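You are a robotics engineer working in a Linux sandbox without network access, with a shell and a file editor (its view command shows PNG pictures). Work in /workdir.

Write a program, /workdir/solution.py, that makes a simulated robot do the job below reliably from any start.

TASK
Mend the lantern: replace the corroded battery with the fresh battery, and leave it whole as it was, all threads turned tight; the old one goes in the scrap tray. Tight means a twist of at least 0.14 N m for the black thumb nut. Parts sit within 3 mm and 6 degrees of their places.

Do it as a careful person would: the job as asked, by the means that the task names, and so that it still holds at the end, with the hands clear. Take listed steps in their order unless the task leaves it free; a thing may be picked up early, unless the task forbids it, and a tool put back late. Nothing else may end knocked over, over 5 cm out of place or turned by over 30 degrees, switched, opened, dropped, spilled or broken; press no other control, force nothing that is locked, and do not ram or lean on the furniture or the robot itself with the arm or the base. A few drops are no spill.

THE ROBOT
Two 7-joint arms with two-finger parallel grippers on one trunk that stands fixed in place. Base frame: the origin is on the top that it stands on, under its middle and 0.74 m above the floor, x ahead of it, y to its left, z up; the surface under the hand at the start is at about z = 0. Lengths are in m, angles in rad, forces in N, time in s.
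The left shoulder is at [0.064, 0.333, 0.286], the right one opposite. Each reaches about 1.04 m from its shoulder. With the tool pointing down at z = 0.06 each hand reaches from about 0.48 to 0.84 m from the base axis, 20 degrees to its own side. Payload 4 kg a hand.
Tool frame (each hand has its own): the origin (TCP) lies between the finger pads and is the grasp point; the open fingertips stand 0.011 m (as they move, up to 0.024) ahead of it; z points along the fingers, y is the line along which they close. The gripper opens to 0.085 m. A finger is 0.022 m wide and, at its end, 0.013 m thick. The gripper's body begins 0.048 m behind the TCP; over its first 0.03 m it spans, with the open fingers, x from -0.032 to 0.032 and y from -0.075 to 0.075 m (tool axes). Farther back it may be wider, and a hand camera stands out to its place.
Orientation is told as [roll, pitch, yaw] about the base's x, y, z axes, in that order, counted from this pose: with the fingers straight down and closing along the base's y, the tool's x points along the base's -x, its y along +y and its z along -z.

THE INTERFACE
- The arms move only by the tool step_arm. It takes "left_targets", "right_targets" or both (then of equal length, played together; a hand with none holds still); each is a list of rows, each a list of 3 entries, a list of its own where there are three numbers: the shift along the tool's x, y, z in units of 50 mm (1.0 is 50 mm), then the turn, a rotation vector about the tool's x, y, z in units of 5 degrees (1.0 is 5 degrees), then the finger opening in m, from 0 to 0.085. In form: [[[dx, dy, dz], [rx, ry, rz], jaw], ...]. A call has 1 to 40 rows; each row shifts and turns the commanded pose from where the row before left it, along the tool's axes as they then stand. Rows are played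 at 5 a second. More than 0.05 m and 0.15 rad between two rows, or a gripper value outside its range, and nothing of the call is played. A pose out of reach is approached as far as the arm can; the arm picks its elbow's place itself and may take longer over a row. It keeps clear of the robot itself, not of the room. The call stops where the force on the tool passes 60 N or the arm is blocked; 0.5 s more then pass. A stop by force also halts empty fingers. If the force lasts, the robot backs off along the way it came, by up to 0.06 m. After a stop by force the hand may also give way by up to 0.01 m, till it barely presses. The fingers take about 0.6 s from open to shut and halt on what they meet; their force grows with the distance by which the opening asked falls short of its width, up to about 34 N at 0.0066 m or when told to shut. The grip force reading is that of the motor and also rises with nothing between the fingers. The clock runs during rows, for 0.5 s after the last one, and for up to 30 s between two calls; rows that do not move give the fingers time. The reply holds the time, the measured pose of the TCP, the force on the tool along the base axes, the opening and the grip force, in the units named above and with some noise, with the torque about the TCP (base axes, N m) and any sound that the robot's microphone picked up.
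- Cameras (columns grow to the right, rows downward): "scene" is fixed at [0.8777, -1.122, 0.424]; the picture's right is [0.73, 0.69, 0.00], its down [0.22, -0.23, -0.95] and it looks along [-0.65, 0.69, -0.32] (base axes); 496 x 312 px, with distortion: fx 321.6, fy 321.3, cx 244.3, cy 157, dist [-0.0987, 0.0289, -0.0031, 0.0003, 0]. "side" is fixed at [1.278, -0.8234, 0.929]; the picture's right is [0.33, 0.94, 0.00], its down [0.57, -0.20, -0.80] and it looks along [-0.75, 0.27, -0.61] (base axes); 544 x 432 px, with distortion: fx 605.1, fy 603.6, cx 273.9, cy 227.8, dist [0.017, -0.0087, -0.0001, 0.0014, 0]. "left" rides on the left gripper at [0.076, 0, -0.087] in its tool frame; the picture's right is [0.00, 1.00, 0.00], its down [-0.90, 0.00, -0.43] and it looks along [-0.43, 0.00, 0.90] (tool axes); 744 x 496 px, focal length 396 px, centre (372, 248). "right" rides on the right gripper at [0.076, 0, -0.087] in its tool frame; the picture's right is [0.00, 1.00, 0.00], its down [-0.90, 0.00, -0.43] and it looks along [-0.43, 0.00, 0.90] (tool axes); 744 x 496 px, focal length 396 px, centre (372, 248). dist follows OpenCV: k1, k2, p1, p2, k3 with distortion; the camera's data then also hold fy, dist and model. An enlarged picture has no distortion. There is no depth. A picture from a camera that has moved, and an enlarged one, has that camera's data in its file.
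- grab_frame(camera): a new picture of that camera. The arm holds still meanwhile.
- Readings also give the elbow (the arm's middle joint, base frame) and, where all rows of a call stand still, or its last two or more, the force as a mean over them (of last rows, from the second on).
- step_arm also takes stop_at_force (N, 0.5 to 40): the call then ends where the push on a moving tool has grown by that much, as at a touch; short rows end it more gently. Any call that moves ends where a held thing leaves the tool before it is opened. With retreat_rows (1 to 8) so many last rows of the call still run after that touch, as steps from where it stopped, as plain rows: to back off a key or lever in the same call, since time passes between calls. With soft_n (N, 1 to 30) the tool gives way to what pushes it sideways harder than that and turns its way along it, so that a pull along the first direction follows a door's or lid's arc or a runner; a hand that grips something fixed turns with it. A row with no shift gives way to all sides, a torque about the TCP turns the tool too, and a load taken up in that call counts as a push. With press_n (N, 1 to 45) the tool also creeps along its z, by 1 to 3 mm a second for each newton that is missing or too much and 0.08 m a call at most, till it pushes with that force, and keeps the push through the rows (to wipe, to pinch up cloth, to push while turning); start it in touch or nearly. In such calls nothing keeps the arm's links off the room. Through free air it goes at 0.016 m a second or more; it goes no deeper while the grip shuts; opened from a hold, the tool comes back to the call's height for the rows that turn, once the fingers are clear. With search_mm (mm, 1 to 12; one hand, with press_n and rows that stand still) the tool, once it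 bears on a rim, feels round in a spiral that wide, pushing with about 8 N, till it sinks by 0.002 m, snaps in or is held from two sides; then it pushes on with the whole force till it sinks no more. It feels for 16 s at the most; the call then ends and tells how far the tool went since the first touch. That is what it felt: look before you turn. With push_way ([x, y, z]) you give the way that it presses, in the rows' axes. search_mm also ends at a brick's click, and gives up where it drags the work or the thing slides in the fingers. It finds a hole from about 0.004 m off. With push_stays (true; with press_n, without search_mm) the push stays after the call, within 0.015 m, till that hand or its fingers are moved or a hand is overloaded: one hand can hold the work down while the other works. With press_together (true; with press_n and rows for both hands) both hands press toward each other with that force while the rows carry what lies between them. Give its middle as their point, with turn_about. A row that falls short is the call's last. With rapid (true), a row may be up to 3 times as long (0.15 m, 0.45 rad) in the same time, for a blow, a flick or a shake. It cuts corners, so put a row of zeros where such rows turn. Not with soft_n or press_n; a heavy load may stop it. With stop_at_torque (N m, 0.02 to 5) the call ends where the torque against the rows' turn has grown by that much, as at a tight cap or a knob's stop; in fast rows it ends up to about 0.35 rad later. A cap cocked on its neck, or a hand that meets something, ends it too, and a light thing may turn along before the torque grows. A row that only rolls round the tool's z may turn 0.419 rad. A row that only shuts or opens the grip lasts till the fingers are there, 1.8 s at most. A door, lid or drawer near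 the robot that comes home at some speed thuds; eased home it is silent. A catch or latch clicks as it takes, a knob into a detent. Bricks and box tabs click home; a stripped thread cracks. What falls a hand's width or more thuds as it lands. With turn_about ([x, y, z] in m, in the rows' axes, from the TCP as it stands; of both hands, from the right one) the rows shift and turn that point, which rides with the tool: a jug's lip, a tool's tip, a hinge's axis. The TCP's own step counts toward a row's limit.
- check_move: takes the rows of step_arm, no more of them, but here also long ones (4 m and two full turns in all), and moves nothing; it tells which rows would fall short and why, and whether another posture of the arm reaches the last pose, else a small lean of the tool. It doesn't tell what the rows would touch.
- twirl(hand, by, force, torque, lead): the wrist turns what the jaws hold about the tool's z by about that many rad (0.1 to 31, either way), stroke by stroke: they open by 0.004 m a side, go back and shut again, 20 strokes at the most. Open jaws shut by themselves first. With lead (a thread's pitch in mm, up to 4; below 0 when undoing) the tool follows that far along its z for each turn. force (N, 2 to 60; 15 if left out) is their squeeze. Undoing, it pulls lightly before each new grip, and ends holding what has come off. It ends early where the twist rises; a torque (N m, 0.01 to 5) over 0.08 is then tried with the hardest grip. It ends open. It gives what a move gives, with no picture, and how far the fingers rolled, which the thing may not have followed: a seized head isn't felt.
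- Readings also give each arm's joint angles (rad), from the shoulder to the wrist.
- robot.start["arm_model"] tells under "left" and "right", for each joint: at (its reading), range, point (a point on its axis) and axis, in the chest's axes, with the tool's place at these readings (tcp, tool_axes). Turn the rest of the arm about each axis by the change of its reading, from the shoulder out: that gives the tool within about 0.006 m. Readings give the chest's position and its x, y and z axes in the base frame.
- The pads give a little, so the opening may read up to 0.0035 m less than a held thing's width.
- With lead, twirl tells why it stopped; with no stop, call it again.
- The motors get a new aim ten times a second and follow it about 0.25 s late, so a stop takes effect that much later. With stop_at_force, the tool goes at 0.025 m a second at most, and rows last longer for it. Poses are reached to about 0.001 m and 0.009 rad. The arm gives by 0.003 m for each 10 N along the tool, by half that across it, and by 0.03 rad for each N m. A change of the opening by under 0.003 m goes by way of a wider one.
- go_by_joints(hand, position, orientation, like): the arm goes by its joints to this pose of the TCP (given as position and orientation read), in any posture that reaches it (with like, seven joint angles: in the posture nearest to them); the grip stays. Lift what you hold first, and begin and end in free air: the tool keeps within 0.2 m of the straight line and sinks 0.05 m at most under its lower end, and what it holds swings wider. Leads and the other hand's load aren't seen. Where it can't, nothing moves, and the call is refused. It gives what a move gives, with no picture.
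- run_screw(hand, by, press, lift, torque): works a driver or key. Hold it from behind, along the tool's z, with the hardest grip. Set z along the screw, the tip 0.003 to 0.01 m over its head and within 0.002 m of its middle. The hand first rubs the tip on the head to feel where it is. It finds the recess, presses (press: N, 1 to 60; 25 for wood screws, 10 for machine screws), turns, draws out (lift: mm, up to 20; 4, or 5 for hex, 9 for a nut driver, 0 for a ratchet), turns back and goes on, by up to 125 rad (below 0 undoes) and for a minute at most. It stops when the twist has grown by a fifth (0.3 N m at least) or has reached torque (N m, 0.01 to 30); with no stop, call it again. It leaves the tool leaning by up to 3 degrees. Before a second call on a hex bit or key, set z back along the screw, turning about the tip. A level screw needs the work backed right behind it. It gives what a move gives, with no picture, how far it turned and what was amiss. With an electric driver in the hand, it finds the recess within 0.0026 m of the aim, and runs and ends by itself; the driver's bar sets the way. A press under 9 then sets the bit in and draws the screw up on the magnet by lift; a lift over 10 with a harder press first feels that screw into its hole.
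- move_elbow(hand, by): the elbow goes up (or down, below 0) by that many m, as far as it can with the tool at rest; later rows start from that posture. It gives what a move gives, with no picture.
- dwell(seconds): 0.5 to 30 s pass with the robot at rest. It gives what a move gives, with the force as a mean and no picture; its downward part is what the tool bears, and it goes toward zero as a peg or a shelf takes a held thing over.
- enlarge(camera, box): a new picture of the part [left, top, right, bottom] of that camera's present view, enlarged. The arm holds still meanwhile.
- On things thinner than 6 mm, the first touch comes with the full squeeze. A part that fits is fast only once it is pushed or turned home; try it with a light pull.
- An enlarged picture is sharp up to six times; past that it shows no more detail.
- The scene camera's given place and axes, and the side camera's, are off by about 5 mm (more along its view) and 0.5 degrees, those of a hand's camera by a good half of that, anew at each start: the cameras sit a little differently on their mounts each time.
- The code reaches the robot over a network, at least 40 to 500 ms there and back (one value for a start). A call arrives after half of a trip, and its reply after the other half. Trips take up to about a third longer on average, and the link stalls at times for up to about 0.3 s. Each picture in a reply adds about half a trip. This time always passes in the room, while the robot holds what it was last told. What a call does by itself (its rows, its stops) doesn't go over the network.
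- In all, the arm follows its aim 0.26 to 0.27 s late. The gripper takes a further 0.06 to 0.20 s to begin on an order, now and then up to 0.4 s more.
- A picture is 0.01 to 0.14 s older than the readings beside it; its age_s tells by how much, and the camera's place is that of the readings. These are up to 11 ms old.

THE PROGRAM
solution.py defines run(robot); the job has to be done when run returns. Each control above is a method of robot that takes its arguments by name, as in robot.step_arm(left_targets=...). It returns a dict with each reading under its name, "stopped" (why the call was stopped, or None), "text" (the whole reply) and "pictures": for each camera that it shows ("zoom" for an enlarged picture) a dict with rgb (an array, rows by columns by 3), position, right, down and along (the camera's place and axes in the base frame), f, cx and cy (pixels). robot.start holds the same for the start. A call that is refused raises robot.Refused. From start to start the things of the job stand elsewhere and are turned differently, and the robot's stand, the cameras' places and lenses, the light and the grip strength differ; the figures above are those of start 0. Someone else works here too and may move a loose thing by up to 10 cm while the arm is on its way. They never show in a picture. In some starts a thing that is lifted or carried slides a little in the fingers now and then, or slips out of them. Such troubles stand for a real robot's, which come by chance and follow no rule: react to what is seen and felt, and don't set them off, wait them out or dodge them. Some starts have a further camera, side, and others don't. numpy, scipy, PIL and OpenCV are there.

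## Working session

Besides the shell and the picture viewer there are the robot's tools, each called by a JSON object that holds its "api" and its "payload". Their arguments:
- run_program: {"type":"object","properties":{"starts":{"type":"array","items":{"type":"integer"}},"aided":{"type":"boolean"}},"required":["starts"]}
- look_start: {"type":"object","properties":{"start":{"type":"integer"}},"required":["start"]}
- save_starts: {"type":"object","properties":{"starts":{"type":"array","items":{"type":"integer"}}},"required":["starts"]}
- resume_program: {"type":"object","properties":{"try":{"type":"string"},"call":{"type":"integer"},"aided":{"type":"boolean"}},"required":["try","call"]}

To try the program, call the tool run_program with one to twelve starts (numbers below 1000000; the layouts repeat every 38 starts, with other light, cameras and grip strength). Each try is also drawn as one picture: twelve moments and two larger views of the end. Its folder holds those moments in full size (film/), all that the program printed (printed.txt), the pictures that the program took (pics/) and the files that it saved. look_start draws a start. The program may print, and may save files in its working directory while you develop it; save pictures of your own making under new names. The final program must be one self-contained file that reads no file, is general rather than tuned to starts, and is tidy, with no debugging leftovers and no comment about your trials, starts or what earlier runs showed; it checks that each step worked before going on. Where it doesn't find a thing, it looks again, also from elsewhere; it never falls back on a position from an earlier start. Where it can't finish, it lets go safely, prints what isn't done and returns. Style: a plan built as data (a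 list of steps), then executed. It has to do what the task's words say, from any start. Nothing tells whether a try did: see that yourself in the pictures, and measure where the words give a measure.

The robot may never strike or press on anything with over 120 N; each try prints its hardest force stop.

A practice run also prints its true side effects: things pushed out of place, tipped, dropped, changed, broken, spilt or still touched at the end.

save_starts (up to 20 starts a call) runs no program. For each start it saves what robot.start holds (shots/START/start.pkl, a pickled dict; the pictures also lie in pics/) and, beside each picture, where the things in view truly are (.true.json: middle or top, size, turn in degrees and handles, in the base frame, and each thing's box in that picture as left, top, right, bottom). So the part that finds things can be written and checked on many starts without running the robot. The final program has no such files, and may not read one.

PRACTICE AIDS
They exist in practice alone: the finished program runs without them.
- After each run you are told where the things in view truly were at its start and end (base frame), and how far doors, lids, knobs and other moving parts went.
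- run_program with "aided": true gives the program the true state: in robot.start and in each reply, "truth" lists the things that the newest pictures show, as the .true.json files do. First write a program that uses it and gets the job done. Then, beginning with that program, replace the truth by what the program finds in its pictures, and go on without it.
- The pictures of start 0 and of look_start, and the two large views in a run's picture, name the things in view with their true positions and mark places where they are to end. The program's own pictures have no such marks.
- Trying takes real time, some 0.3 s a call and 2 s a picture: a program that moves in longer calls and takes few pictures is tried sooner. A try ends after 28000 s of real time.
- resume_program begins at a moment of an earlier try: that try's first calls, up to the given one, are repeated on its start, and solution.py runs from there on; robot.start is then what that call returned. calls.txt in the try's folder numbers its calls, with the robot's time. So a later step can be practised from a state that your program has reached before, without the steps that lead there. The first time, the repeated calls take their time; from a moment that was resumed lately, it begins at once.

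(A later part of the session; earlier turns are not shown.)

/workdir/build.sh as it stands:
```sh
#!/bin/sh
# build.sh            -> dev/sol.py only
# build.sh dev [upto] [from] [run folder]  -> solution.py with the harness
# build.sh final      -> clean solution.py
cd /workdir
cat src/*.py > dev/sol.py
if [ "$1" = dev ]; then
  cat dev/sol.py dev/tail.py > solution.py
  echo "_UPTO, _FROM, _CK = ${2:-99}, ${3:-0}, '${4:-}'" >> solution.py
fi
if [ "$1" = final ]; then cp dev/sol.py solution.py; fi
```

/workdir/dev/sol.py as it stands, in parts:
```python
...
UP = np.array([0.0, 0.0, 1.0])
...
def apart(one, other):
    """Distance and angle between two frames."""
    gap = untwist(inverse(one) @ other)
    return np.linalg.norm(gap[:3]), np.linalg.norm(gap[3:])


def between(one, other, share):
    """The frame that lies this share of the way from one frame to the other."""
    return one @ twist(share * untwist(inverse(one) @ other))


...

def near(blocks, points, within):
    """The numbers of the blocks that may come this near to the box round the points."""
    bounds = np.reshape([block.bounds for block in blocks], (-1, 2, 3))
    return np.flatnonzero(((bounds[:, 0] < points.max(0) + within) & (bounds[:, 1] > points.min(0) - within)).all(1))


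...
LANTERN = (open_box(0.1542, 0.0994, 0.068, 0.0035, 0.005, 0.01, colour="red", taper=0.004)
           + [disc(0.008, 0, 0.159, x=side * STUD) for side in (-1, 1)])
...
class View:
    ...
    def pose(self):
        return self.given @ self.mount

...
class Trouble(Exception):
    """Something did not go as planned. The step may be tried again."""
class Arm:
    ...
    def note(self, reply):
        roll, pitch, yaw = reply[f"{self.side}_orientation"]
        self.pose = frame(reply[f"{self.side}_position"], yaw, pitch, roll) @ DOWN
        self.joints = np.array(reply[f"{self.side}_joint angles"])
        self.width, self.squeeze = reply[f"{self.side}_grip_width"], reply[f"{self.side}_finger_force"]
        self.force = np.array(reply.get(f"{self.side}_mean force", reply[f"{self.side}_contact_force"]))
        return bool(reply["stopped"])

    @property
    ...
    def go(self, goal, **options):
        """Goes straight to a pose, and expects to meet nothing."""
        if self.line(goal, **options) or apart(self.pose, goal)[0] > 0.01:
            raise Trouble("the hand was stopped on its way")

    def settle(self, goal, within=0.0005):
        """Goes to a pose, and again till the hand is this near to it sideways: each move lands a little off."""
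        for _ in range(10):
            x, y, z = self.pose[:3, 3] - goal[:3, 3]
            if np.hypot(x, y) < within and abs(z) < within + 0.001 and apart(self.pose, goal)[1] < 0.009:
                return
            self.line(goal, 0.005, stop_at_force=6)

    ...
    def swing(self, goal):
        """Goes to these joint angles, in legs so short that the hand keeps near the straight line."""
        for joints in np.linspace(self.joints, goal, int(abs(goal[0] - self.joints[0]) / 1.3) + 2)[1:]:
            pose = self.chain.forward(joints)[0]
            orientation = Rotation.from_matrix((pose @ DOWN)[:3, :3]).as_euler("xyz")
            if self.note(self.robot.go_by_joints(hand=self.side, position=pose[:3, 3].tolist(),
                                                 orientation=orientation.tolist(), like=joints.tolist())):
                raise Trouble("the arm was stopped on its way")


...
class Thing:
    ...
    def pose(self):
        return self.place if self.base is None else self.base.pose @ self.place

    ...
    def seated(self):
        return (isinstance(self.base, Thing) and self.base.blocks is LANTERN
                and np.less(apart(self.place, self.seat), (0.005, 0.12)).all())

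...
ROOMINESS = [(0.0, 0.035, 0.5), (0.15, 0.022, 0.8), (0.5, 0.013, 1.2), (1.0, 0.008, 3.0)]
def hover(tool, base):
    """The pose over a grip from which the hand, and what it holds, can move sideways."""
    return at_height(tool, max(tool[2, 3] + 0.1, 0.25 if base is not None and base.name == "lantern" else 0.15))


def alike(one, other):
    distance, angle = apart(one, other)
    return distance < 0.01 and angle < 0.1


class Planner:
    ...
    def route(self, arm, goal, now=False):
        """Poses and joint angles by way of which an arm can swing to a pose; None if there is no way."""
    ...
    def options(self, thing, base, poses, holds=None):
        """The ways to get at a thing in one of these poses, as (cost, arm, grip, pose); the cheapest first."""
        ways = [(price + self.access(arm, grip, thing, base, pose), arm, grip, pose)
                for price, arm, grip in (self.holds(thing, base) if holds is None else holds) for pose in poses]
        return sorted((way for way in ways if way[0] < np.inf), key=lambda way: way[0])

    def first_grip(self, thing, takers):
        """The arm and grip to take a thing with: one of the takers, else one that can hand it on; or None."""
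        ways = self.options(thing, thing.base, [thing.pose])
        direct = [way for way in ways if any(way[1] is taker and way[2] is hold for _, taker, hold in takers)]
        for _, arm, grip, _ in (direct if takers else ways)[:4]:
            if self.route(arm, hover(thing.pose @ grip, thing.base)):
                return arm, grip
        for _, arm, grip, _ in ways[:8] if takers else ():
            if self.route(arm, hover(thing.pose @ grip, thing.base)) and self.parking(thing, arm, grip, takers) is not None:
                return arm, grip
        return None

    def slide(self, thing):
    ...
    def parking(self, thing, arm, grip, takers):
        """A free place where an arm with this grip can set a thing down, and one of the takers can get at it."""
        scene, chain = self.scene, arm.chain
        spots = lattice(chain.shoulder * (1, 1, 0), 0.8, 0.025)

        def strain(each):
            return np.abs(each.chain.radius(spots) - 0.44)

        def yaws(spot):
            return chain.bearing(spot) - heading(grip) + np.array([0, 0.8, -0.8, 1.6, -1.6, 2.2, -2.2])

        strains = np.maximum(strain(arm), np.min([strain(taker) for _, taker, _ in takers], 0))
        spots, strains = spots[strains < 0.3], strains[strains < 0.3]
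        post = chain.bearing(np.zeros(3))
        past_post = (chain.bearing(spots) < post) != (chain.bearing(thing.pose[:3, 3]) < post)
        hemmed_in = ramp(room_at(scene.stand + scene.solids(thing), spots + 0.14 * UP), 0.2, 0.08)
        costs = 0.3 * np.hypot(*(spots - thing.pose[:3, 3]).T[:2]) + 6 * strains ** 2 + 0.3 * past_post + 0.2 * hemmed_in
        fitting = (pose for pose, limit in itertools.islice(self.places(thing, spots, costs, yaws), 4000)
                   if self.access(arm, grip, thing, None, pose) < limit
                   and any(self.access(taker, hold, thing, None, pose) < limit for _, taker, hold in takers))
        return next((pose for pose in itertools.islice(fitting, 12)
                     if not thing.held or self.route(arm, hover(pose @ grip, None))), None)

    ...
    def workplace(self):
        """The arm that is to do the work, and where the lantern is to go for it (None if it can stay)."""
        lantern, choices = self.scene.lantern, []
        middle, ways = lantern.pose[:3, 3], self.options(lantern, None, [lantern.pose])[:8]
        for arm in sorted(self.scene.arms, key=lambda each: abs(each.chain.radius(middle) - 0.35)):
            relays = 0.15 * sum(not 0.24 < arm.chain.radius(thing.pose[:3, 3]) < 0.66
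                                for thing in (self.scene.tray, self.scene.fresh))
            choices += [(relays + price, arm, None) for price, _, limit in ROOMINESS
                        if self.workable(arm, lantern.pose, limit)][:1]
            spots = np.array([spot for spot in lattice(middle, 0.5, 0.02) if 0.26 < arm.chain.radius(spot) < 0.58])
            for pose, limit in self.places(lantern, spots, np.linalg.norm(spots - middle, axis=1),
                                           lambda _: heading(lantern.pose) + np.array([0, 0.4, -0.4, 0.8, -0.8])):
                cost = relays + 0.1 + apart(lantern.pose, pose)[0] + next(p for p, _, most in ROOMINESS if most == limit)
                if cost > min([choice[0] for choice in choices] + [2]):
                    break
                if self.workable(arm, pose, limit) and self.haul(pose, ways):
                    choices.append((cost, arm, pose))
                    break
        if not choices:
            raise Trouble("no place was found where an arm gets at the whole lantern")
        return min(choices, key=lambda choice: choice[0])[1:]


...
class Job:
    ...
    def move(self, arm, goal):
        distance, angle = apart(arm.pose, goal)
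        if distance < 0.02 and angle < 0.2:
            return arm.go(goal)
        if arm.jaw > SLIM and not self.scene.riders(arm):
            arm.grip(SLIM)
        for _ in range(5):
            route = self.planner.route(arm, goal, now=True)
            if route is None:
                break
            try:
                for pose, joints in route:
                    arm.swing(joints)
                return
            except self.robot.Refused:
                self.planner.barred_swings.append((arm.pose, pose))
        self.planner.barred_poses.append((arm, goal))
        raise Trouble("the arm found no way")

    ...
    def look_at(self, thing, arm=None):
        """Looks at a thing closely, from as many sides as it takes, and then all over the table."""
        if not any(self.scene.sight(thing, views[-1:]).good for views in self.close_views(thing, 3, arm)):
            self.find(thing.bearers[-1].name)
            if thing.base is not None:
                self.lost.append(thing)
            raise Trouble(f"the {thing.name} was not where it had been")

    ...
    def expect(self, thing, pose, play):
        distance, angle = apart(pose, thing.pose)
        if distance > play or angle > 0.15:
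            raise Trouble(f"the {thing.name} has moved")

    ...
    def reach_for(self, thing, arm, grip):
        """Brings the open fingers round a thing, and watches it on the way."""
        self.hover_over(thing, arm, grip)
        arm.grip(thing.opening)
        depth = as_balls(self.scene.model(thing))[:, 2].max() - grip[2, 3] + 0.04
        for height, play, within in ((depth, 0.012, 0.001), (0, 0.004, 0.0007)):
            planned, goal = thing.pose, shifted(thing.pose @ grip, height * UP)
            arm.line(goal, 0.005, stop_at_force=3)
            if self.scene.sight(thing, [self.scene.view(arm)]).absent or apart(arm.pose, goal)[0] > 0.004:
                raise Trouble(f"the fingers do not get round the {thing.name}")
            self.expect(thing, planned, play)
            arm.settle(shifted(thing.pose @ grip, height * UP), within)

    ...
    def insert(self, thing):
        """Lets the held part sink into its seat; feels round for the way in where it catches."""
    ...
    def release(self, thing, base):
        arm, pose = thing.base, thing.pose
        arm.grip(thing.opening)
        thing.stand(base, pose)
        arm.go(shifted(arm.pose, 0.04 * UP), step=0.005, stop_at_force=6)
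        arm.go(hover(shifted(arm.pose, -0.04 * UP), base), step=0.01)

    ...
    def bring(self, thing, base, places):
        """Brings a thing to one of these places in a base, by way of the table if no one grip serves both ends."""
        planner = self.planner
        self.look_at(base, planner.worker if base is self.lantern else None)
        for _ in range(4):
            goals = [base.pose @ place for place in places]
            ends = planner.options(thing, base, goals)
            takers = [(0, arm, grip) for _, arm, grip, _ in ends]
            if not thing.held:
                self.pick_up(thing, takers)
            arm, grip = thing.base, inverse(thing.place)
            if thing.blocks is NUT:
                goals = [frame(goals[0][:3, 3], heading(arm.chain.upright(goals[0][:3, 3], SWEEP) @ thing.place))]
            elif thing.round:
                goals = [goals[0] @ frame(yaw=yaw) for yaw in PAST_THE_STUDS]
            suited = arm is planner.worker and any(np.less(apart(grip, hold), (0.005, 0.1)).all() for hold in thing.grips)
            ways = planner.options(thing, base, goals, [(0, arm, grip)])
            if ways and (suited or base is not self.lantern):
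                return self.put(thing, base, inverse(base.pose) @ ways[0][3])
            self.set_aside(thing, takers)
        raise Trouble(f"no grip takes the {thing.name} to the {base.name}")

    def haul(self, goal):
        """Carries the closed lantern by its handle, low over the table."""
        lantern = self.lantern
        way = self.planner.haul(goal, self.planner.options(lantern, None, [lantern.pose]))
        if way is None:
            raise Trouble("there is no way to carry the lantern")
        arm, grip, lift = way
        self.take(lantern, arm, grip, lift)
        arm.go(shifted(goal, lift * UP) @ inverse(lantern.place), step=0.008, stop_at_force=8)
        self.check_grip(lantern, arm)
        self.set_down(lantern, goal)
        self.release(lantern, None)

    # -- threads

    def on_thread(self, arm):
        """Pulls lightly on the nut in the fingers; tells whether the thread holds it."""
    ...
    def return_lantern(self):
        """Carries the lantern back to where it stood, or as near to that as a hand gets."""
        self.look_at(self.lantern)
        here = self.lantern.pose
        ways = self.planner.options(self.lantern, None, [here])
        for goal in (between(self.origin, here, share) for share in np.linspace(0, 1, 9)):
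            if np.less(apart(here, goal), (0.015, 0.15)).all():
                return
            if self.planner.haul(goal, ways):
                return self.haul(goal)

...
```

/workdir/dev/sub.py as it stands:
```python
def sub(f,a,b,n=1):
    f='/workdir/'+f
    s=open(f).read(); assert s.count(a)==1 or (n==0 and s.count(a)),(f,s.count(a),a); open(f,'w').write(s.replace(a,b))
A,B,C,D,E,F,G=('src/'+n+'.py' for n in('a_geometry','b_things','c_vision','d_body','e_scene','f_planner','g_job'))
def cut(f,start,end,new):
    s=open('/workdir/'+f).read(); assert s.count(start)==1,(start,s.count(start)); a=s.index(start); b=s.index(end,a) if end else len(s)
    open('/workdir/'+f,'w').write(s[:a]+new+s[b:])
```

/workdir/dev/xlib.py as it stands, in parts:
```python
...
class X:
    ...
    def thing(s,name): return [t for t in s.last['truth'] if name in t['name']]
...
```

```bash
cd /workdir/dev; python - <<'EOF'
from sub import *
sub(F,'''        for _, arm, grip, _ in ways[:8] if takers else ():
            if self.route(arm, hover(thing.pose @ grip, thing.base)) and self.parking(thing, arm, grip, takers) is not None:
                return arm, grip
''','''        for _, arm, grip, _ in ways[:8] if takers else ():
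            if (self.route(arm, hover(thing.pose @ grip, thing.base))
                    and self.parking(thing, arm, grip, takers) is not None):
                return arm, grip
''')
sub(F,'''        costs = 0.3 * np.hypot(*(spots - thing.pose[:3, 3]).T[:2]) + 6 * strains ** 2 + 0.3 * past_post + 0.2 * hemmed_in
''','''        distances = np.hypot(*(spots - thing.pose[:3, 3]).T[:2])
        costs = 0.3 * distances + 6 * strains ** 2 + 0.3 * past_post + 0.2 * hemmed_in
''')
sub(F,'''        middle, ways = lantern.pose[:3, 3], self.options(lantern, None, [lantern.pose])[:8]
''','''        middle, ways = lantern.pose[:3, 3], self.options(lantern, None, [lantern.pose])[:8]
        prices = {limit: price for price, _, limit in ROOMINESS}
''')
sub(F,'''            choices += [(relays + price, arm, None) for price, _, limit in ROOMINESS
''','''            choices += [(relays + prices[limit], arm, None) for limit in prices
''')
sub(F,'''cost = relays + 0.1 + apart(lantern.pose, pose)[0] + next(p for p, _, most in ROOMINESS if most == limit)''','''cost = relays + 0.1 + apart(lantern.pose, pose)[0] + prices[limit]''')
sub(G,'''            suited = arm is planner.worker and any(np.less(apart(grip, hold), (0.005, 0.1)).all() for hold in thing.grips)
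''','''            suited = arm is planner.worker and any(within(grip, hold, 0.005, 0.1) for hold in thing.grips)
''')
sub(A,'''def between(one, other, share):''','''def within(one, other, distance, angle):
    return np.less(apart(one, other), (distance, angle)).all()


def between(one, other, share):''')
sub(A,'''def near(blocks, points, within):''','''def near(blocks, points, reach):''')
sub(A,'''points.max(0) + within) & (bounds[:, 1] > points.min(0) - within))''','''points.max(0) + reach) & (bounds[:, 1] > points.min(0) - reach))''')
sub(E,'''        return (isinstance(self.base, Thing) and self.base.blocks is LANTERN
                and np.less(apart(self.place, self.seat), (0.005, 0.12)).all())''','''        in_lantern = isinstance(self.base, Thing) and self.base.blocks is LANTERN
        return in_lantern and within(self.place, self.seat, 0.005, 0.12)''')
sub(F,'''    distance, angle = apart(one, other)
    return distance < 0.01 and angle < 0.1
''','''    return within(one, other, 0.01, 0.1)
''')
sub(G,'''        distance, angle = apart(arm.pose, goal)
        if distance < 0.02 and angle < 0.2:
''','''        if within(arm.pose, goal, 0.02, 0.2):
''')
sub(G,'''        distance, angle = apart(pose, thing.pose)
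        if distance > play or angle > 0.15:
''','''        if not within(pose, thing.pose, play, 0.15):
''')
sub(G,'''            if np.less(apart(here, goal), (0.015, 0.15)).all():''','''            if within(here, goal, 0.015, 0.15):''')
sub(G,'''for height, play, within in ((depth''','''for height, play, aim in ((depth''')
sub(G,'''height * UP), within)''','''height * UP), aim)''')
sub(D,'''    def settle(self, goal, within=0.0005):''','''    def settle(self, goal, aim=0.0005):''')
sub(D,'''if np.hypot(x, y) < within and abs(z) < within + 0.001''','''if np.hypot(x, y) < aim and abs(z) < aim + 0.001''')
sub(D,'''        return bool(reply["stopped"])
''','''        self.stopped = reply.get("stopped")
        return bool(self.stopped)
''')
sub(D,'''            raise Trouble("the hand was stopped on its way")''','''            raise Trouble(self.stopped or "the hand fell short of its goal")''')
sub(D,'''                raise Trouble("the arm was stopped on its way")''','''                raise Trouble(self.stopped)''')
sub(G,'''        self.release(lantern, None)

    # -- threads''','''        self.release(lantern, None)
        self.look_at(lantern)
        self.expect(lantern, goal, 0.015)

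    # -- threads''')
EOF
cd ..; grep -n "within" src/*.py | grep -v "within(" ; grep -h -o '"stopped": "[^"]*"' runs/028_start*/log.jsonl | sed -E 's/[0-9.]+/N/g' | sort | uniq -c
```

```text
src/c_vision.py:129:    within, without = window[:, :2].mean(1), window[:, 5:].mean(1)
src/c_vision.py:130:    share = np.einsum("nkc,nc->nk", window[:, 1:6] - without[:, None], within - without)
src/c_vision.py:131:    share = np.clip(share / (((within - without) ** 2).sum(1)[:, None] + 1), 0, 1)
      8 "stopped": "stopped in row N (left hand): the force on the tool changed by as much as was asked; the commanded pose now lies on the row's line, as far along as the tool got"
      6 "stopped": "stopped in row N (left hand): the torque grew by the amount asked; the commanded pose is now the measured one"
      3 "stopped": "stopped in row N (right hand): it sank and bears again, or is held from two sides; the commanded pose is now the measured one"
    103 "stopped": "stopped in row N (right hand): the force on the tool changed by as much as was asked; the commanded pose now lies on the row's line, as far along as the tool got"
      2 "stopped": "stopped in row N (right hand): the held thing left the tool; the commanded pose is now the measured one"
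     67 "stopped": "stopped in row N (right hand): the torque grew by the amount asked; the commanded pose is now the measured one"
```

```bash
cd /workdir; sed -i '129,131{s/within/inner/g;s/without/outer/g}' src/c_vision.py; sed -n 127,133p src/c_vision.py; awk 'length>120{print FILENAME": "FNR": "$0}' src/*.py; ./build.sh dev; python -c "
import sys; sys.path.insert(0,'dev'); import sol; print(len(sol.PLAN))"; cat dev/fk.sh; cp -r src dev/src_e9
```

```text
    best, each = merit.argmax(1), np.arange(len(points))
    window = rgb[each[:, None], best[:, None] + np.arange(7)]
    inner, outer = window[:, :2].mean(1), window[:, 5:].mean(1)
    share = np.einsum("nkc,nc->nk", window[:, 1:6] - outer[:, None], inner - outer)
    share = np.clip(share / (((inner - outer) ** 2).sum(1)[:, None] + 1), 0, 1)
    off = np.where(strength[each, best] > 0.3, steps[best + 3] - 2.5 + share.sum(1), np.nan)
    return points, off, np.einsum("ni,nij->nj", normal, slope)
23
#!/bin/sh
cd /workdir/dev; SEED=$1 python -u fake.py "$2" 99 2>&1 | sed 's/fi>r se>r ho>r gl>r de>r ba>r/R/; s/fi>l se>l ho>l gl>l de>l ba>l/L/; s/ back0.000.0.00//; s/cal4 //g; s/pics [0-9]* //' | cut -c1-200
```

```bash
cd /workdir; timeout 300 dev/fk.sh 1 "[0,13,20]"
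```

```text
0 OK t=1403 cpu 32 5 W=r d0.06 r0.28 R MOVED deck(0.14,0.17) lean0.35 de>r 
13 OK t=1439 cpu 34 5 lean0.35 W=r d0.08 r0.27 R MOVED second nut(0.52,-0.39) 
20 OK t=1515 cpu 33 5 lean0.35 W=r d0.10 r0.28 R MOVED fresh battery(0.19,-0.48) lean0.35 fr>r 
```

{"api": "run_program", "payload": {"starts": [51,53,56,59,60,61,63,64,66,71,72,73], "aided": true}}

```text
start 51: the program ran to its end; ended at 1980 s after 635 calls; force stops 0; side effects: none; picture: runs/029_start51/film.png
truly, at the start (base frame, m): red lantern body middle [0.242, -0.381, 0.08], turned -78.0 degrees; fresh battery middle [0.543, -0.504, 0.024], turned -4.0 degrees; white lamp deck middle [0.242, -0.381, 0.101], turned -78.0 degrees; clear lantern globe middle [0.242, -0.381, 0.107], turned -78.0 degrees; red lantern hood middle [0.242, -0.381, 0.159], turned -78.0 degrees; black thumb nut middle [0.229, -0.319, 0.161], turned -78.0 degrees; black thumb nut middle [0.255, -0.444, 0.161], turned -78.0 degrees; scrap top [0.395, -0.618, 0.004], turned -54.0 degrees; leaflet middle [0.357, -0.14, 0.133], turned -52.0 degrees; scrap tray middle [0.395, -0.618, 0.016], turned -54.0 degrees
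truly, at the end (base frame, m): red lantern body middle [0.247, -0.381, 0.08], turned -78.0 degrees; fresh battery middle [0.246, -0.381, 0.029], turned -78.0 degrees; white lamp deck middle [0.246, -0.38, 0.101], turned -78.0 degrees; clear lantern globe middle [0.247, -0.38, 0.107], turned -87.0 degrees; red lantern hood middle [0.247, -0.381, 0.159], turned -78.0 degrees; black thumb nut middle [0.234, -0.318, 0.161], turned -179.0 degrees; black thumb nut middle [0.26, -0.443, 0.161], turned 126.0 degrees; corroded battery middle [0.397, -0.617, 0.028], turned 6.0 degrees; scrap top [0.395, -0.618, 0.004], turned -54.0 degrees
To put back the hood: the hood has moved.
The lantern is mended.
sim 1979 real 2992 cpu 141 calls 635 pics 140

start 53: the program ran to its end; ended at 1756 s after 599 calls; force stops 0; side effects: none; picture: runs/029_start53/film.png
truly, at the start (base frame, m): red lantern body middle [0.271, -0.337, 0.08], turned -21.0 degrees; fresh battery middle [0.479, -0.494, 0.024], turned -89.0 degrees; white lamp deck middle [0.271, -0.337, 0.101], turned -21.0 degrees; clear lantern globe middle [0.271, -0.337, 0.107], turned -21.0 degrees; red lantern hood middle [0.271, -0.337, 0.159], turned -21.0 degrees; black thumb nut middle [0.211, -0.314, 0.161], turned -21.0 degrees; black thumb nut middle [0.33, -0.36, 0.161], turned -21.0 degrees; scrap top [0.419, -0.684, 0.004], turned -45.0 degrees; leaflet middle [0.379, -0.091, 0.133], turned -43.0 degrees; scrap tray middle [0.419, -0.684, 0.016], turned -45.0 degrees
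truly, at the end (base frame, m): red lantern body middle [0.271, -0.337, 0.08], turned -21.0 degrees; fresh battery middle [0.271, -0.337, 0.029], turned -21.0 degrees; white lamp deck middle [0.271, -0.337, 0.101], turned -21.0 degrees; clear lantern globe middle [0.271, -0.338, 0.107], turned -66.0 degrees; red lantern hood middle [0.272, -0.338, 0.159], turned -21.0 degrees; black thumb nut middle [0.211, -0.314, 0.161], turned -149.0 degrees; black thumb nut middle [0.331, -0.36, 0.161], turned 126.0 degrees; corroded battery middle [0.421, -0.684, 0.028], turned 15.0 degrees; scrap top [0.419, -0.684, 0.004], turned -45.0 degrees
To take off the second nut: stopped (right hand): the held thing left the tool; the commanded pose is now the measured one.
To screw on the second nut: the second nut has moved.
The lantern is mended.
sim 1756 real 2720 cpu 125 calls 599 pics 133

start 56: the program ran to its end; ended at 1794 s after 600 calls; force stops 0; side effects: none; picture: runs/029_start56/film.png
truly, at the start (base frame, m): red lantern body middle [0.244, -0.238, 0.08], turned 32.0 degrees; fresh battery middle [0.489, -0.498, 0.024], turned 95.0 degrees; white lamp deck middle [0.244, -0.238, 0.101], turned 32.0 degrees; clear lantern globe middle [0.244, -0.238, 0.107], turned 32.0 degrees; red lantern hood middle [0.244, -0.238, 0.159], turned 32.0 degrees; black thumb nut middle [0.19, -0.272, 0.161], turned 32.0 degrees; black thumb nut middle [0.298, -0.204, 0.161], turned 32.0 degrees; scrap top [0.397, -0.675, 0.004], turned -52.0 degrees; leaflet middle [0.513, -0.139, 0.133], turned -52.0 degrees; scrap tray middle [0.397, -0.675, 0.016], turned -52.0 degrees
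truly, at the end (base frame, m): red lantern body middle [0.243, -0.236, 0.08], turned 33.0 degrees; fresh battery middle [0.242, -0.235, 0.029], turned 33.0 degrees; white lamp deck middle [0.243, -0.235, 0.101], turned 33.0 degrees; clear lantern globe middle [0.243, -0.235, 0.107], turned 33.0 degrees; red lantern hood middle [0.243, -0.235, 0.159], turned 32.0 degrees; black thumb nut middle [0.189, -0.27, 0.161], turned -106.0 degrees; black thumb nut middle [0.297, -0.201, 0.161], turned -125.0 degrees; corroded battery middle [0.399, -0.675, 0.028], turned 9.0 degrees; scrap top [0.397, -0.675, 0.004], turned -52.0 degrees
To take off the hood: stopped in row 9 (right hand): the held thing left the tool; the commanded pose is now the measured one.
The lantern is mended.
sim 1794 real 2720 cpu 134 calls 600 pics 134

start 59: the program ran to its end; ended at 1789 s after 598 calls; force stops 0; side effects: none; picture: runs/029_start59/film.png
truly, at the start (base frame, m): red lantern body middle [0.239, -0.222, 0.08], turned -8.0 degrees; fresh battery middle [0.405, -0.381, 0.024], turned 31.0 degrees; white lamp deck middle [0.239, -0.222, 0.101], turned -8.0 degrees; clear lantern globe middle [0.239, -0.222, 0.107], turned -8.0 degrees; red lantern hood middle [0.239, -0.222, 0.159], turned -8.0 degrees; black thumb nut middle [0.176, -0.214, 0.161], turned -8.0 degrees; black thumb nut middle [0.302, -0.231, 0.161], turned -8.0 degrees; scrap top [0.298, -0.503, 0.004], turned -55.0 degrees; leaflet middle [0.322, 0.027, 0.133], turned -49.0 degrees; scrap tray middle [0.298, -0.503, 0.016], turned -55.0 degrees
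truly, at the end (base frame, m): red lantern body middle [0.281, -0.229, 0.08], turned -14.0 degrees; fresh battery middle [0.281, -0.229, 0.029], turned -14.0 degrees; white lamp deck middle [0.281, -0.229, 0.101], turned -14.0 degrees; clear lantern globe middle [0.281, -0.229, 0.107], turned -14.0 degrees; red lantern hood middle [0.28, -0.229, 0.159], turned -13.0 degrees; black thumb nut middle [0.219, -0.214, 0.161], turned 161.0 degrees; black thumb nut middle [0.343, -0.244, 0.161], turned -60.0 degrees; corroded battery middle [0.3, -0.503, 0.028], turned 5.0 degrees; scrap top [0.298, -0.503, 0.004], turned -55.0 degrees; leaflet middle [0.322, 0.027, 0.133], turned -49.0 degrees
The lantern is mended.
sim 1789 real 2818 cpu 139 calls 598 pics 129

start 60: the program ran to its end; ended at 1852 s after 597 calls; force stops 0; side effects: none; picture: runs/029_start60/film.png
truly, at the start (base frame, m): red lantern body middle [0.206, -0.235, 0.08], turned -13.0 degrees; fresh battery middle [0.489, -0.398, 0.024], turned -107.0 degrees; white lamp deck middle [0.206, -0.235, 0.101], turned -13.0 degrees; clear lantern globe middle [0.206, -0.235, 0.107], turned -13.0 degrees; red lantern hood middle [0.206, -0.235, 0.159], turned -13.0 degrees; black thumb nut middle [0.144, -0.22, 0.161], turned -13.0 degrees; black thumb nut middle [0.269, -0.25, 0.161], turned -13.0 degrees; scrap top [0.419, -0.616, 0.004], turned -64.0 degrees; leaflet middle [0.379, -0.004, 0.133], turned -44.0 degrees
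truly, at the end (base frame, m): red lantern body middle [0.211, -0.236, 0.08], turned -13.0 degrees; fresh battery middle [0.211, -0.236, 0.029], turned -13.0 degrees; white lamp deck middle [0.211, -0.237, 0.101], turned -13.0 degrees; clear lantern globe middle [0.211, -0.237, 0.107], turned 31.0 degrees; red lantern hood middle [0.211, -0.236, 0.159], turned -14.0 degrees; black thumb nut middle [0.149, -0.221, 0.161], turned -108.0 degrees; black thumb nut middle [0.273, -0.251, 0.161], turned -136.0 degrees; corroded battery middle [0.421, -0.617, 0.028], turned -4.0 degrees; scrap top [0.419, -0.616, 0.004], turned -64.0 degrees; leaflet middle [0.379, -0.004, 0.133], turned -44.0 degrees
The lantern is mended.
sim 1851 real 2944 cpu 144 calls 597 pics 134

start 61: the program ran to its end; ended at 1853 s after 579 calls; force stops 0; side effects: none; picture: runs/029_start61/film.png
truly, at the start (base frame, m): red lantern body middle [0.172, -0.087, 0.08], turned 130.0 degrees; fresh battery middle [0.014, -0.181, 0.024], turned 118.0 degrees; white lamp deck middle [0.172, -0.087, 0.101], turned 130.0 degrees; clear lantern globe middle [0.172, -0.087, 0.107], turned 130.0 degrees; red lantern hood middle [0.172, -0.087, 0.159], turned 130.0 degrees; black thumb nut middle [0.213, -0.136, 0.161], turned 130.0 degrees; black thumb nut middle [0.131, -0.038, 0.161], turned 130.0 degrees; scrap top [0.213, 0.134, 0.004], turned 62.0 degrees; scrap tray middle [0.213, 0.134, 0.016], turned 62.0 degrees
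truly, at the end (base frame, m): red lantern body middle [0.174, -0.094, 0.08], turned 125.0 degrees; fresh battery middle [0.173, -0.095, 0.029], turned 125.0 degrees; white lamp deck middle [0.173, -0.094, 0.101], turned 125.0 degrees; clear lantern globe middle [0.174, -0.095, 0.107], turned 126.0 degrees; red lantern hood middle [0.174, -0.095, 0.159], turned 125.0 degrees; black thumb nut middle [0.21, -0.147, 0.161], turned -52.0 degrees; black thumb nut middle [0.137, -0.042, 0.161], turned 83.0 degrees; corroded battery middle [0.212, 0.132, 0.028], turned 122.0 degrees; scrap top [0.213, 0.134, 0.004], turned 62.0 degrees
To take off the hood: the arm found no way.
The lantern is mended.
sim 1853 real 2886 cpu 117 calls 579 pics 115

start 63: the program ran to its end; ended at 2012 s after 690 calls; force stops 0; side effects: none; picture: runs/029_start63/film.png
truly, at the start (base frame, m): red lantern body middle [0.131, -0.184, 0.08], turned -67.0 degrees; fresh battery middle [-0.071, -0.186, 0.024], turned 138.0 degrees; white lamp deck middle [0.131, -0.184, 0.101], turned -67.0 degrees; clear lantern globe middle [0.131, -0.184, 0.107], turned -67.0 degrees; red lantern hood middle [0.131, -0.184, 0.159], turned -67.0 degrees; black thumb nut middle [0.107, -0.125, 0.161], turned -67.0 degrees; black thumb nut middle [0.156, -0.243, 0.161], turned -67.0 degrees; scrap top [0.202, -0.414, 0.004], turned -43.0 degrees; leaflet middle [0.343, -0.053, 0.133], turned -32.0 degrees; scrap tray middle [0.202, -0.414, 0.016], turned -43.0 degrees
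truly, at the end (base frame, m): red lantern body middle [0.132, -0.182, 0.08], turned -67.0 degrees; fresh battery middle [0.132, -0.182, 0.029], turned -68.0 degrees; white lamp deck middle [0.132, -0.183, 0.101], turned -67.0 degrees; clear lantern globe middle [0.132, -0.183, 0.107], turned -66.0 degrees; red lantern hood middle [0.133, -0.183, 0.159], turned -67.0 degrees; black thumb nut middle [0.107, -0.123, 0.161], turned -115.0 degrees; black thumb nut middle [0.157, -0.241, 0.161], turned 119.0 degrees; corroded battery middle [0.203, -0.414, 0.028], turned -103.0 degrees; scrap top [0.202, -0.414, 0.004], turned -43.0 degrees; leaflet middle [0.343, -0.053, 0.133], turned -32.0 degrees
To find the things on it: the fresh battery is not to be seen.
The lantern is mended.
sim 2012 real 3238 cpu 197 calls 690 pics 139

start 64: the program ran to its end; ended at 1399 s after 390 calls; force stops 0; side effects: ln hood on the floor; picture: runs/029_start64/film.png
truly, at the start (base frame, m): red lantern body middle [0.168, 0.067, 0.08], turned 64.0 degrees; fresh battery middle [0.106, 0.534, 0.024], turned -77.0 degrees; white lamp deck middle [0.168, 0.067, 0.101], turned 64.0 degrees; clear lantern globe middle [0.168, 0.067, 0.107], turned 64.0 degrees; red lantern hood middle [0.168, 0.067, 0.159], turned 64.0 degrees; black thumb nut middle [0.141, 0.009, 0.161], turned 64.0 degrees; black thumb nut middle [0.196, 0.124, 0.161], turned 64.0 degrees; scrap top [0.193, 0.303, 0.004], turned -88.0 degrees; scrap tray middle [0.193, 0.303, 0.016], turned -88.0 degrees
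truly, at the end (base frame, m): red lantern body middle [0.17, 0.067, 0.08], turned 66.0 degrees; fresh battery middle [0.106, 0.534, 0.024], turned -77.0 degrees; white lamp deck middle [0.17, 0.066, 0.101], turned 66.0 degrees; clear lantern globe middle [0.17, 0.066, 0.107], turned 66.0 degrees; red lantern hood middle [0.249, -0.678, -0.718], turned -133.0 degrees; black thumb nut middle [-0.315, -0.429, 0.009], turned 37.0 degrees; black thumb nut middle [-0.015, 0.17, 0.009], turned 175.0 degrees; scrap top [0.193, 0.303, 0.004], turned -88.0 degrees
To take off the hood: stopped (right hand): the held thing left the tool; the commanded pose is now the measured one.
To take off the hood: the hood is not to be seen.
To take off the hood: the hood is not to be seen.
To take off the hood: the hood is not to be seen.
To take off the hood: the hood is not to be seen.
To take off the hood: the hood is not to be seen.
To take off the hood: the hood is not to be seen.
To take off the hood: the hood is not to be seen.
Not done: take off the hood; take off the globe; take off the deck; see which way the battery lies; take out the bar; scrap the corroded battery; put in the fresh battery; put back the bar; put back the deck; put back the globe; put back the hood; screw on the second nut; screw on the first nut; tighten the first nut; tighten the second nut; return the lantern to its place; take the hands away.
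sim 1399 real 2005 cpu 192 calls 390 pics 93

start 66: the program ran to its end; ended at 2012 s after 714 calls; force stops 0; side effects: none; picture: runs/029_start66/film.png
truly, at the start (base frame, m): red lantern body middle [0.25, -0.242, 0.08], turned -40.0 degrees; fresh battery middle [0.424, -0.342, 0.024], turned 53.0 degrees; white lamp deck middle [0.25, -0.242, 0.101], turned -40.0 degrees; clear lantern globe middle [0.25, -0.242, 0.107], turned -40.0 degrees; red lantern hood middle [0.25, -0.242, 0.159], turned -40.0 degrees; black thumb nut middle [0.202, -0.2, 0.161], turned -40.0 degrees; black thumb nut middle [0.299, -0.283, 0.161], turned -40.0 degrees; scrap top [0.336, -0.557, 0.004], turned -35.0 degrees; leaflet middle [0.428, -0.074, 0.133], turned -40.0 degrees; scrap tray middle [0.336, -0.557, 0.016], turned -35.0 degrees
truly, at the end (base frame, m): red lantern body middle [0.25, -0.245, 0.08], turned -41.0 degrees; fresh battery middle [0.25, -0.246, 0.029], turned -41.0 degrees; white lamp deck middle [0.251, -0.246, 0.101], turned -41.0 degrees; clear lantern globe middle [0.25, -0.246, 0.107], turned -41.0 degrees; red lantern hood middle [0.251, -0.246, 0.159], turned -40.0 degrees; black thumb nut middle [0.202, -0.203, 0.161], turned 150.0 degrees; black thumb nut middle [0.299, -0.287, 0.161], turned 99.0 degrees; corroded battery middle [0.334, -0.56, 0.028], turned -124.0 degrees; scrap top [0.336, -0.557, 0.004], turned -35.0 degrees
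To put in the fresh battery: stopped in row 12 (left hand): the held thing left the tool; the commanded pose is now the measured one.
The lantern is mended.
sim 2012 real 3031 cpu 181 calls 714 pics 149

start 71: the program ran to its end; ended at 1819 s after 619 calls; force stops 0; side effects: none; picture: runs/029_start71/film.png
truly, at the start (base frame, m): red lantern body middle [0.199, -0.312, 0.08], turned 113.0 degrees; fresh battery middle [-0.019, -0.208, 0.024], turned 161.0 degrees; white lamp deck middle [0.199, -0.312, 0.101], turned 113.0 degrees; clear lantern globe middle [0.199, -0.312, 0.107], turned 113.0 degrees; red lantern hood middle [0.199, -0.312, 0.159], turned 113.0 degrees; black thumb nut middle [0.223, -0.371, 0.161], turned 113.0 degrees; black thumb nut middle [0.174, -0.253, 0.161], turned 113.0 degrees; scrap top [0.205, 0.136, 0.004], turned 89.0 degrees
truly, at the end (base frame, m): red lantern body middle [0.202, -0.309, 0.08], turned 112.0 degrees; fresh battery middle [0.202, -0.309, 0.029], turned 112.0 degrees; white lamp deck middle [0.201, -0.309, 0.101], turned 112.0 degrees; clear lantern globe middle [0.201, -0.31, 0.107], turned 113.0 degrees; red lantern hood middle [0.201, -0.31, 0.159], turned 112.0 degrees; black thumb nut middle [0.226, -0.368, 0.161], turned -50.0 degrees; black thumb nut middle [0.177, -0.249, 0.161], turned -47.0 degrees; corroded battery middle [0.204, 0.137, 0.028], turned 149.0 degrees; scrap top [0.205, 0.136, 0.004], turned 89.0 degrees
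The lantern is mended.
sim 1819 real 2857 cpu 146 calls 619 pics 130

start 72: the program ran to its end; ended at 2144 s after 721 calls; force stops 0; side effects: none; picture: runs/029_start72/film.png
truly, at the start (base frame, m): red lantern body middle [0.071, 0.156, 0.08], turned 60.0 degrees; fresh battery middle [-0.011, 0.591, 0.024], turned -94.0 degrees; white lamp deck middle [0.071, 0.156, 0.101], turned 60.0 degrees; clear lantern globe middle [0.071, 0.156, 0.107], turned 60.0 degrees; red lantern hood middle [0.071, 0.156, 0.159], turned 60.0 degrees; black thumb nut middle [0.039, 0.101, 0.161], turned 60.0 degrees; black thumb nut middle [0.104, 0.211, 0.161], turned 60.0 degrees; scrap top [0.14, 0.553, 0.004], turned 83.0 degrees
truly, at the end (base frame, m): red lantern body middle [0.069, 0.157, 0.08], turned 60.0 degrees; fresh battery middle [0.069, 0.158, 0.029], turned 60.0 degrees; white lamp deck middle [0.069, 0.157, 0.101], turned 60.0 degrees; clear lantern globe middle [0.07, 0.158, 0.107], turned 60.0 degrees; red lantern hood middle [0.069, 0.157, 0.159], turned 60.0 degrees; black thumb nut middle [0.037, 0.101, 0.161], turned 7.0 degrees; black thumb nut middle [0.101, 0.212, 0.161], turned -78.0 degrees; corroded battery middle [0.14, 0.553, 0.028], turned -97.0 degrees; scrap tray middle [0.14, 0.553, 0.016], turned 83.0 degrees
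To put in the fresh battery: the fresh battery has moved.
The lantern is mended.
sim 2144 real 3233 cpu 143 calls 721 pics 152

start 73: the program ran to its end; ended at 1656 s after 557 calls; force stops 0; side effects: none; picture: runs/029_start73/film.png
truly, at the start (base frame, m): red lantern body middle [0.224, -0.252, 0.08], turned -71.0 degrees; fresh battery middle [0.433, -0.453, 0.024], turned -44.0 degrees; white lamp deck middle [0.224, -0.252, 0.101], turned -71.0 degrees; clear lantern globe middle [0.224, -0.252, 0.107], turned -71.0 degrees; red lantern hood middle [0.224, -0.252, 0.159], turned -71.0 degrees; black thumb nut middle [0.203, -0.192, 0.161], turned -71.0 degrees; black thumb nut middle [0.245, -0.313, 0.161], turned -71.0 degrees; scrap top [0.345, -0.566, 0.004], turned -28.0 degrees; leaflet middle [0.409, -0.015, 0.133], turned -32.0 degrees; scrap tray middle [0.345, -0.566, 0.016], turned -28.0 degrees
truly, at the end (base frame, m): red lantern body middle [0.224, -0.253, 0.08], turned -71.0 degrees; fresh battery middle [0.224, -0.254, 0.029], turned -71.0 degrees; white lamp deck middle [0.224, -0.253, 0.101], turned -71.0 degrees; clear lantern globe middle [0.224, -0.253, 0.107], turned -76.0 degrees; red lantern hood middle [0.224, -0.253, 0.159], turned -71.0 degrees; black thumb nut middle [0.203, -0.193, 0.161], turned -96.0 degrees; black thumb nut middle [0.244, -0.314, 0.161], turned -90.0 degrees; corroded battery middle [0.344, -0.566, 0.028], turned 92.0 degrees; scrap top [0.345, -0.566, 0.004], turned -28.0 degrees; leaflet middle [0.409, -0.015, 0.133], turned -32.0 degrees
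The lantern is mended.
sim 1656 real 2675 cpu 125 calls 557 pics 131
```

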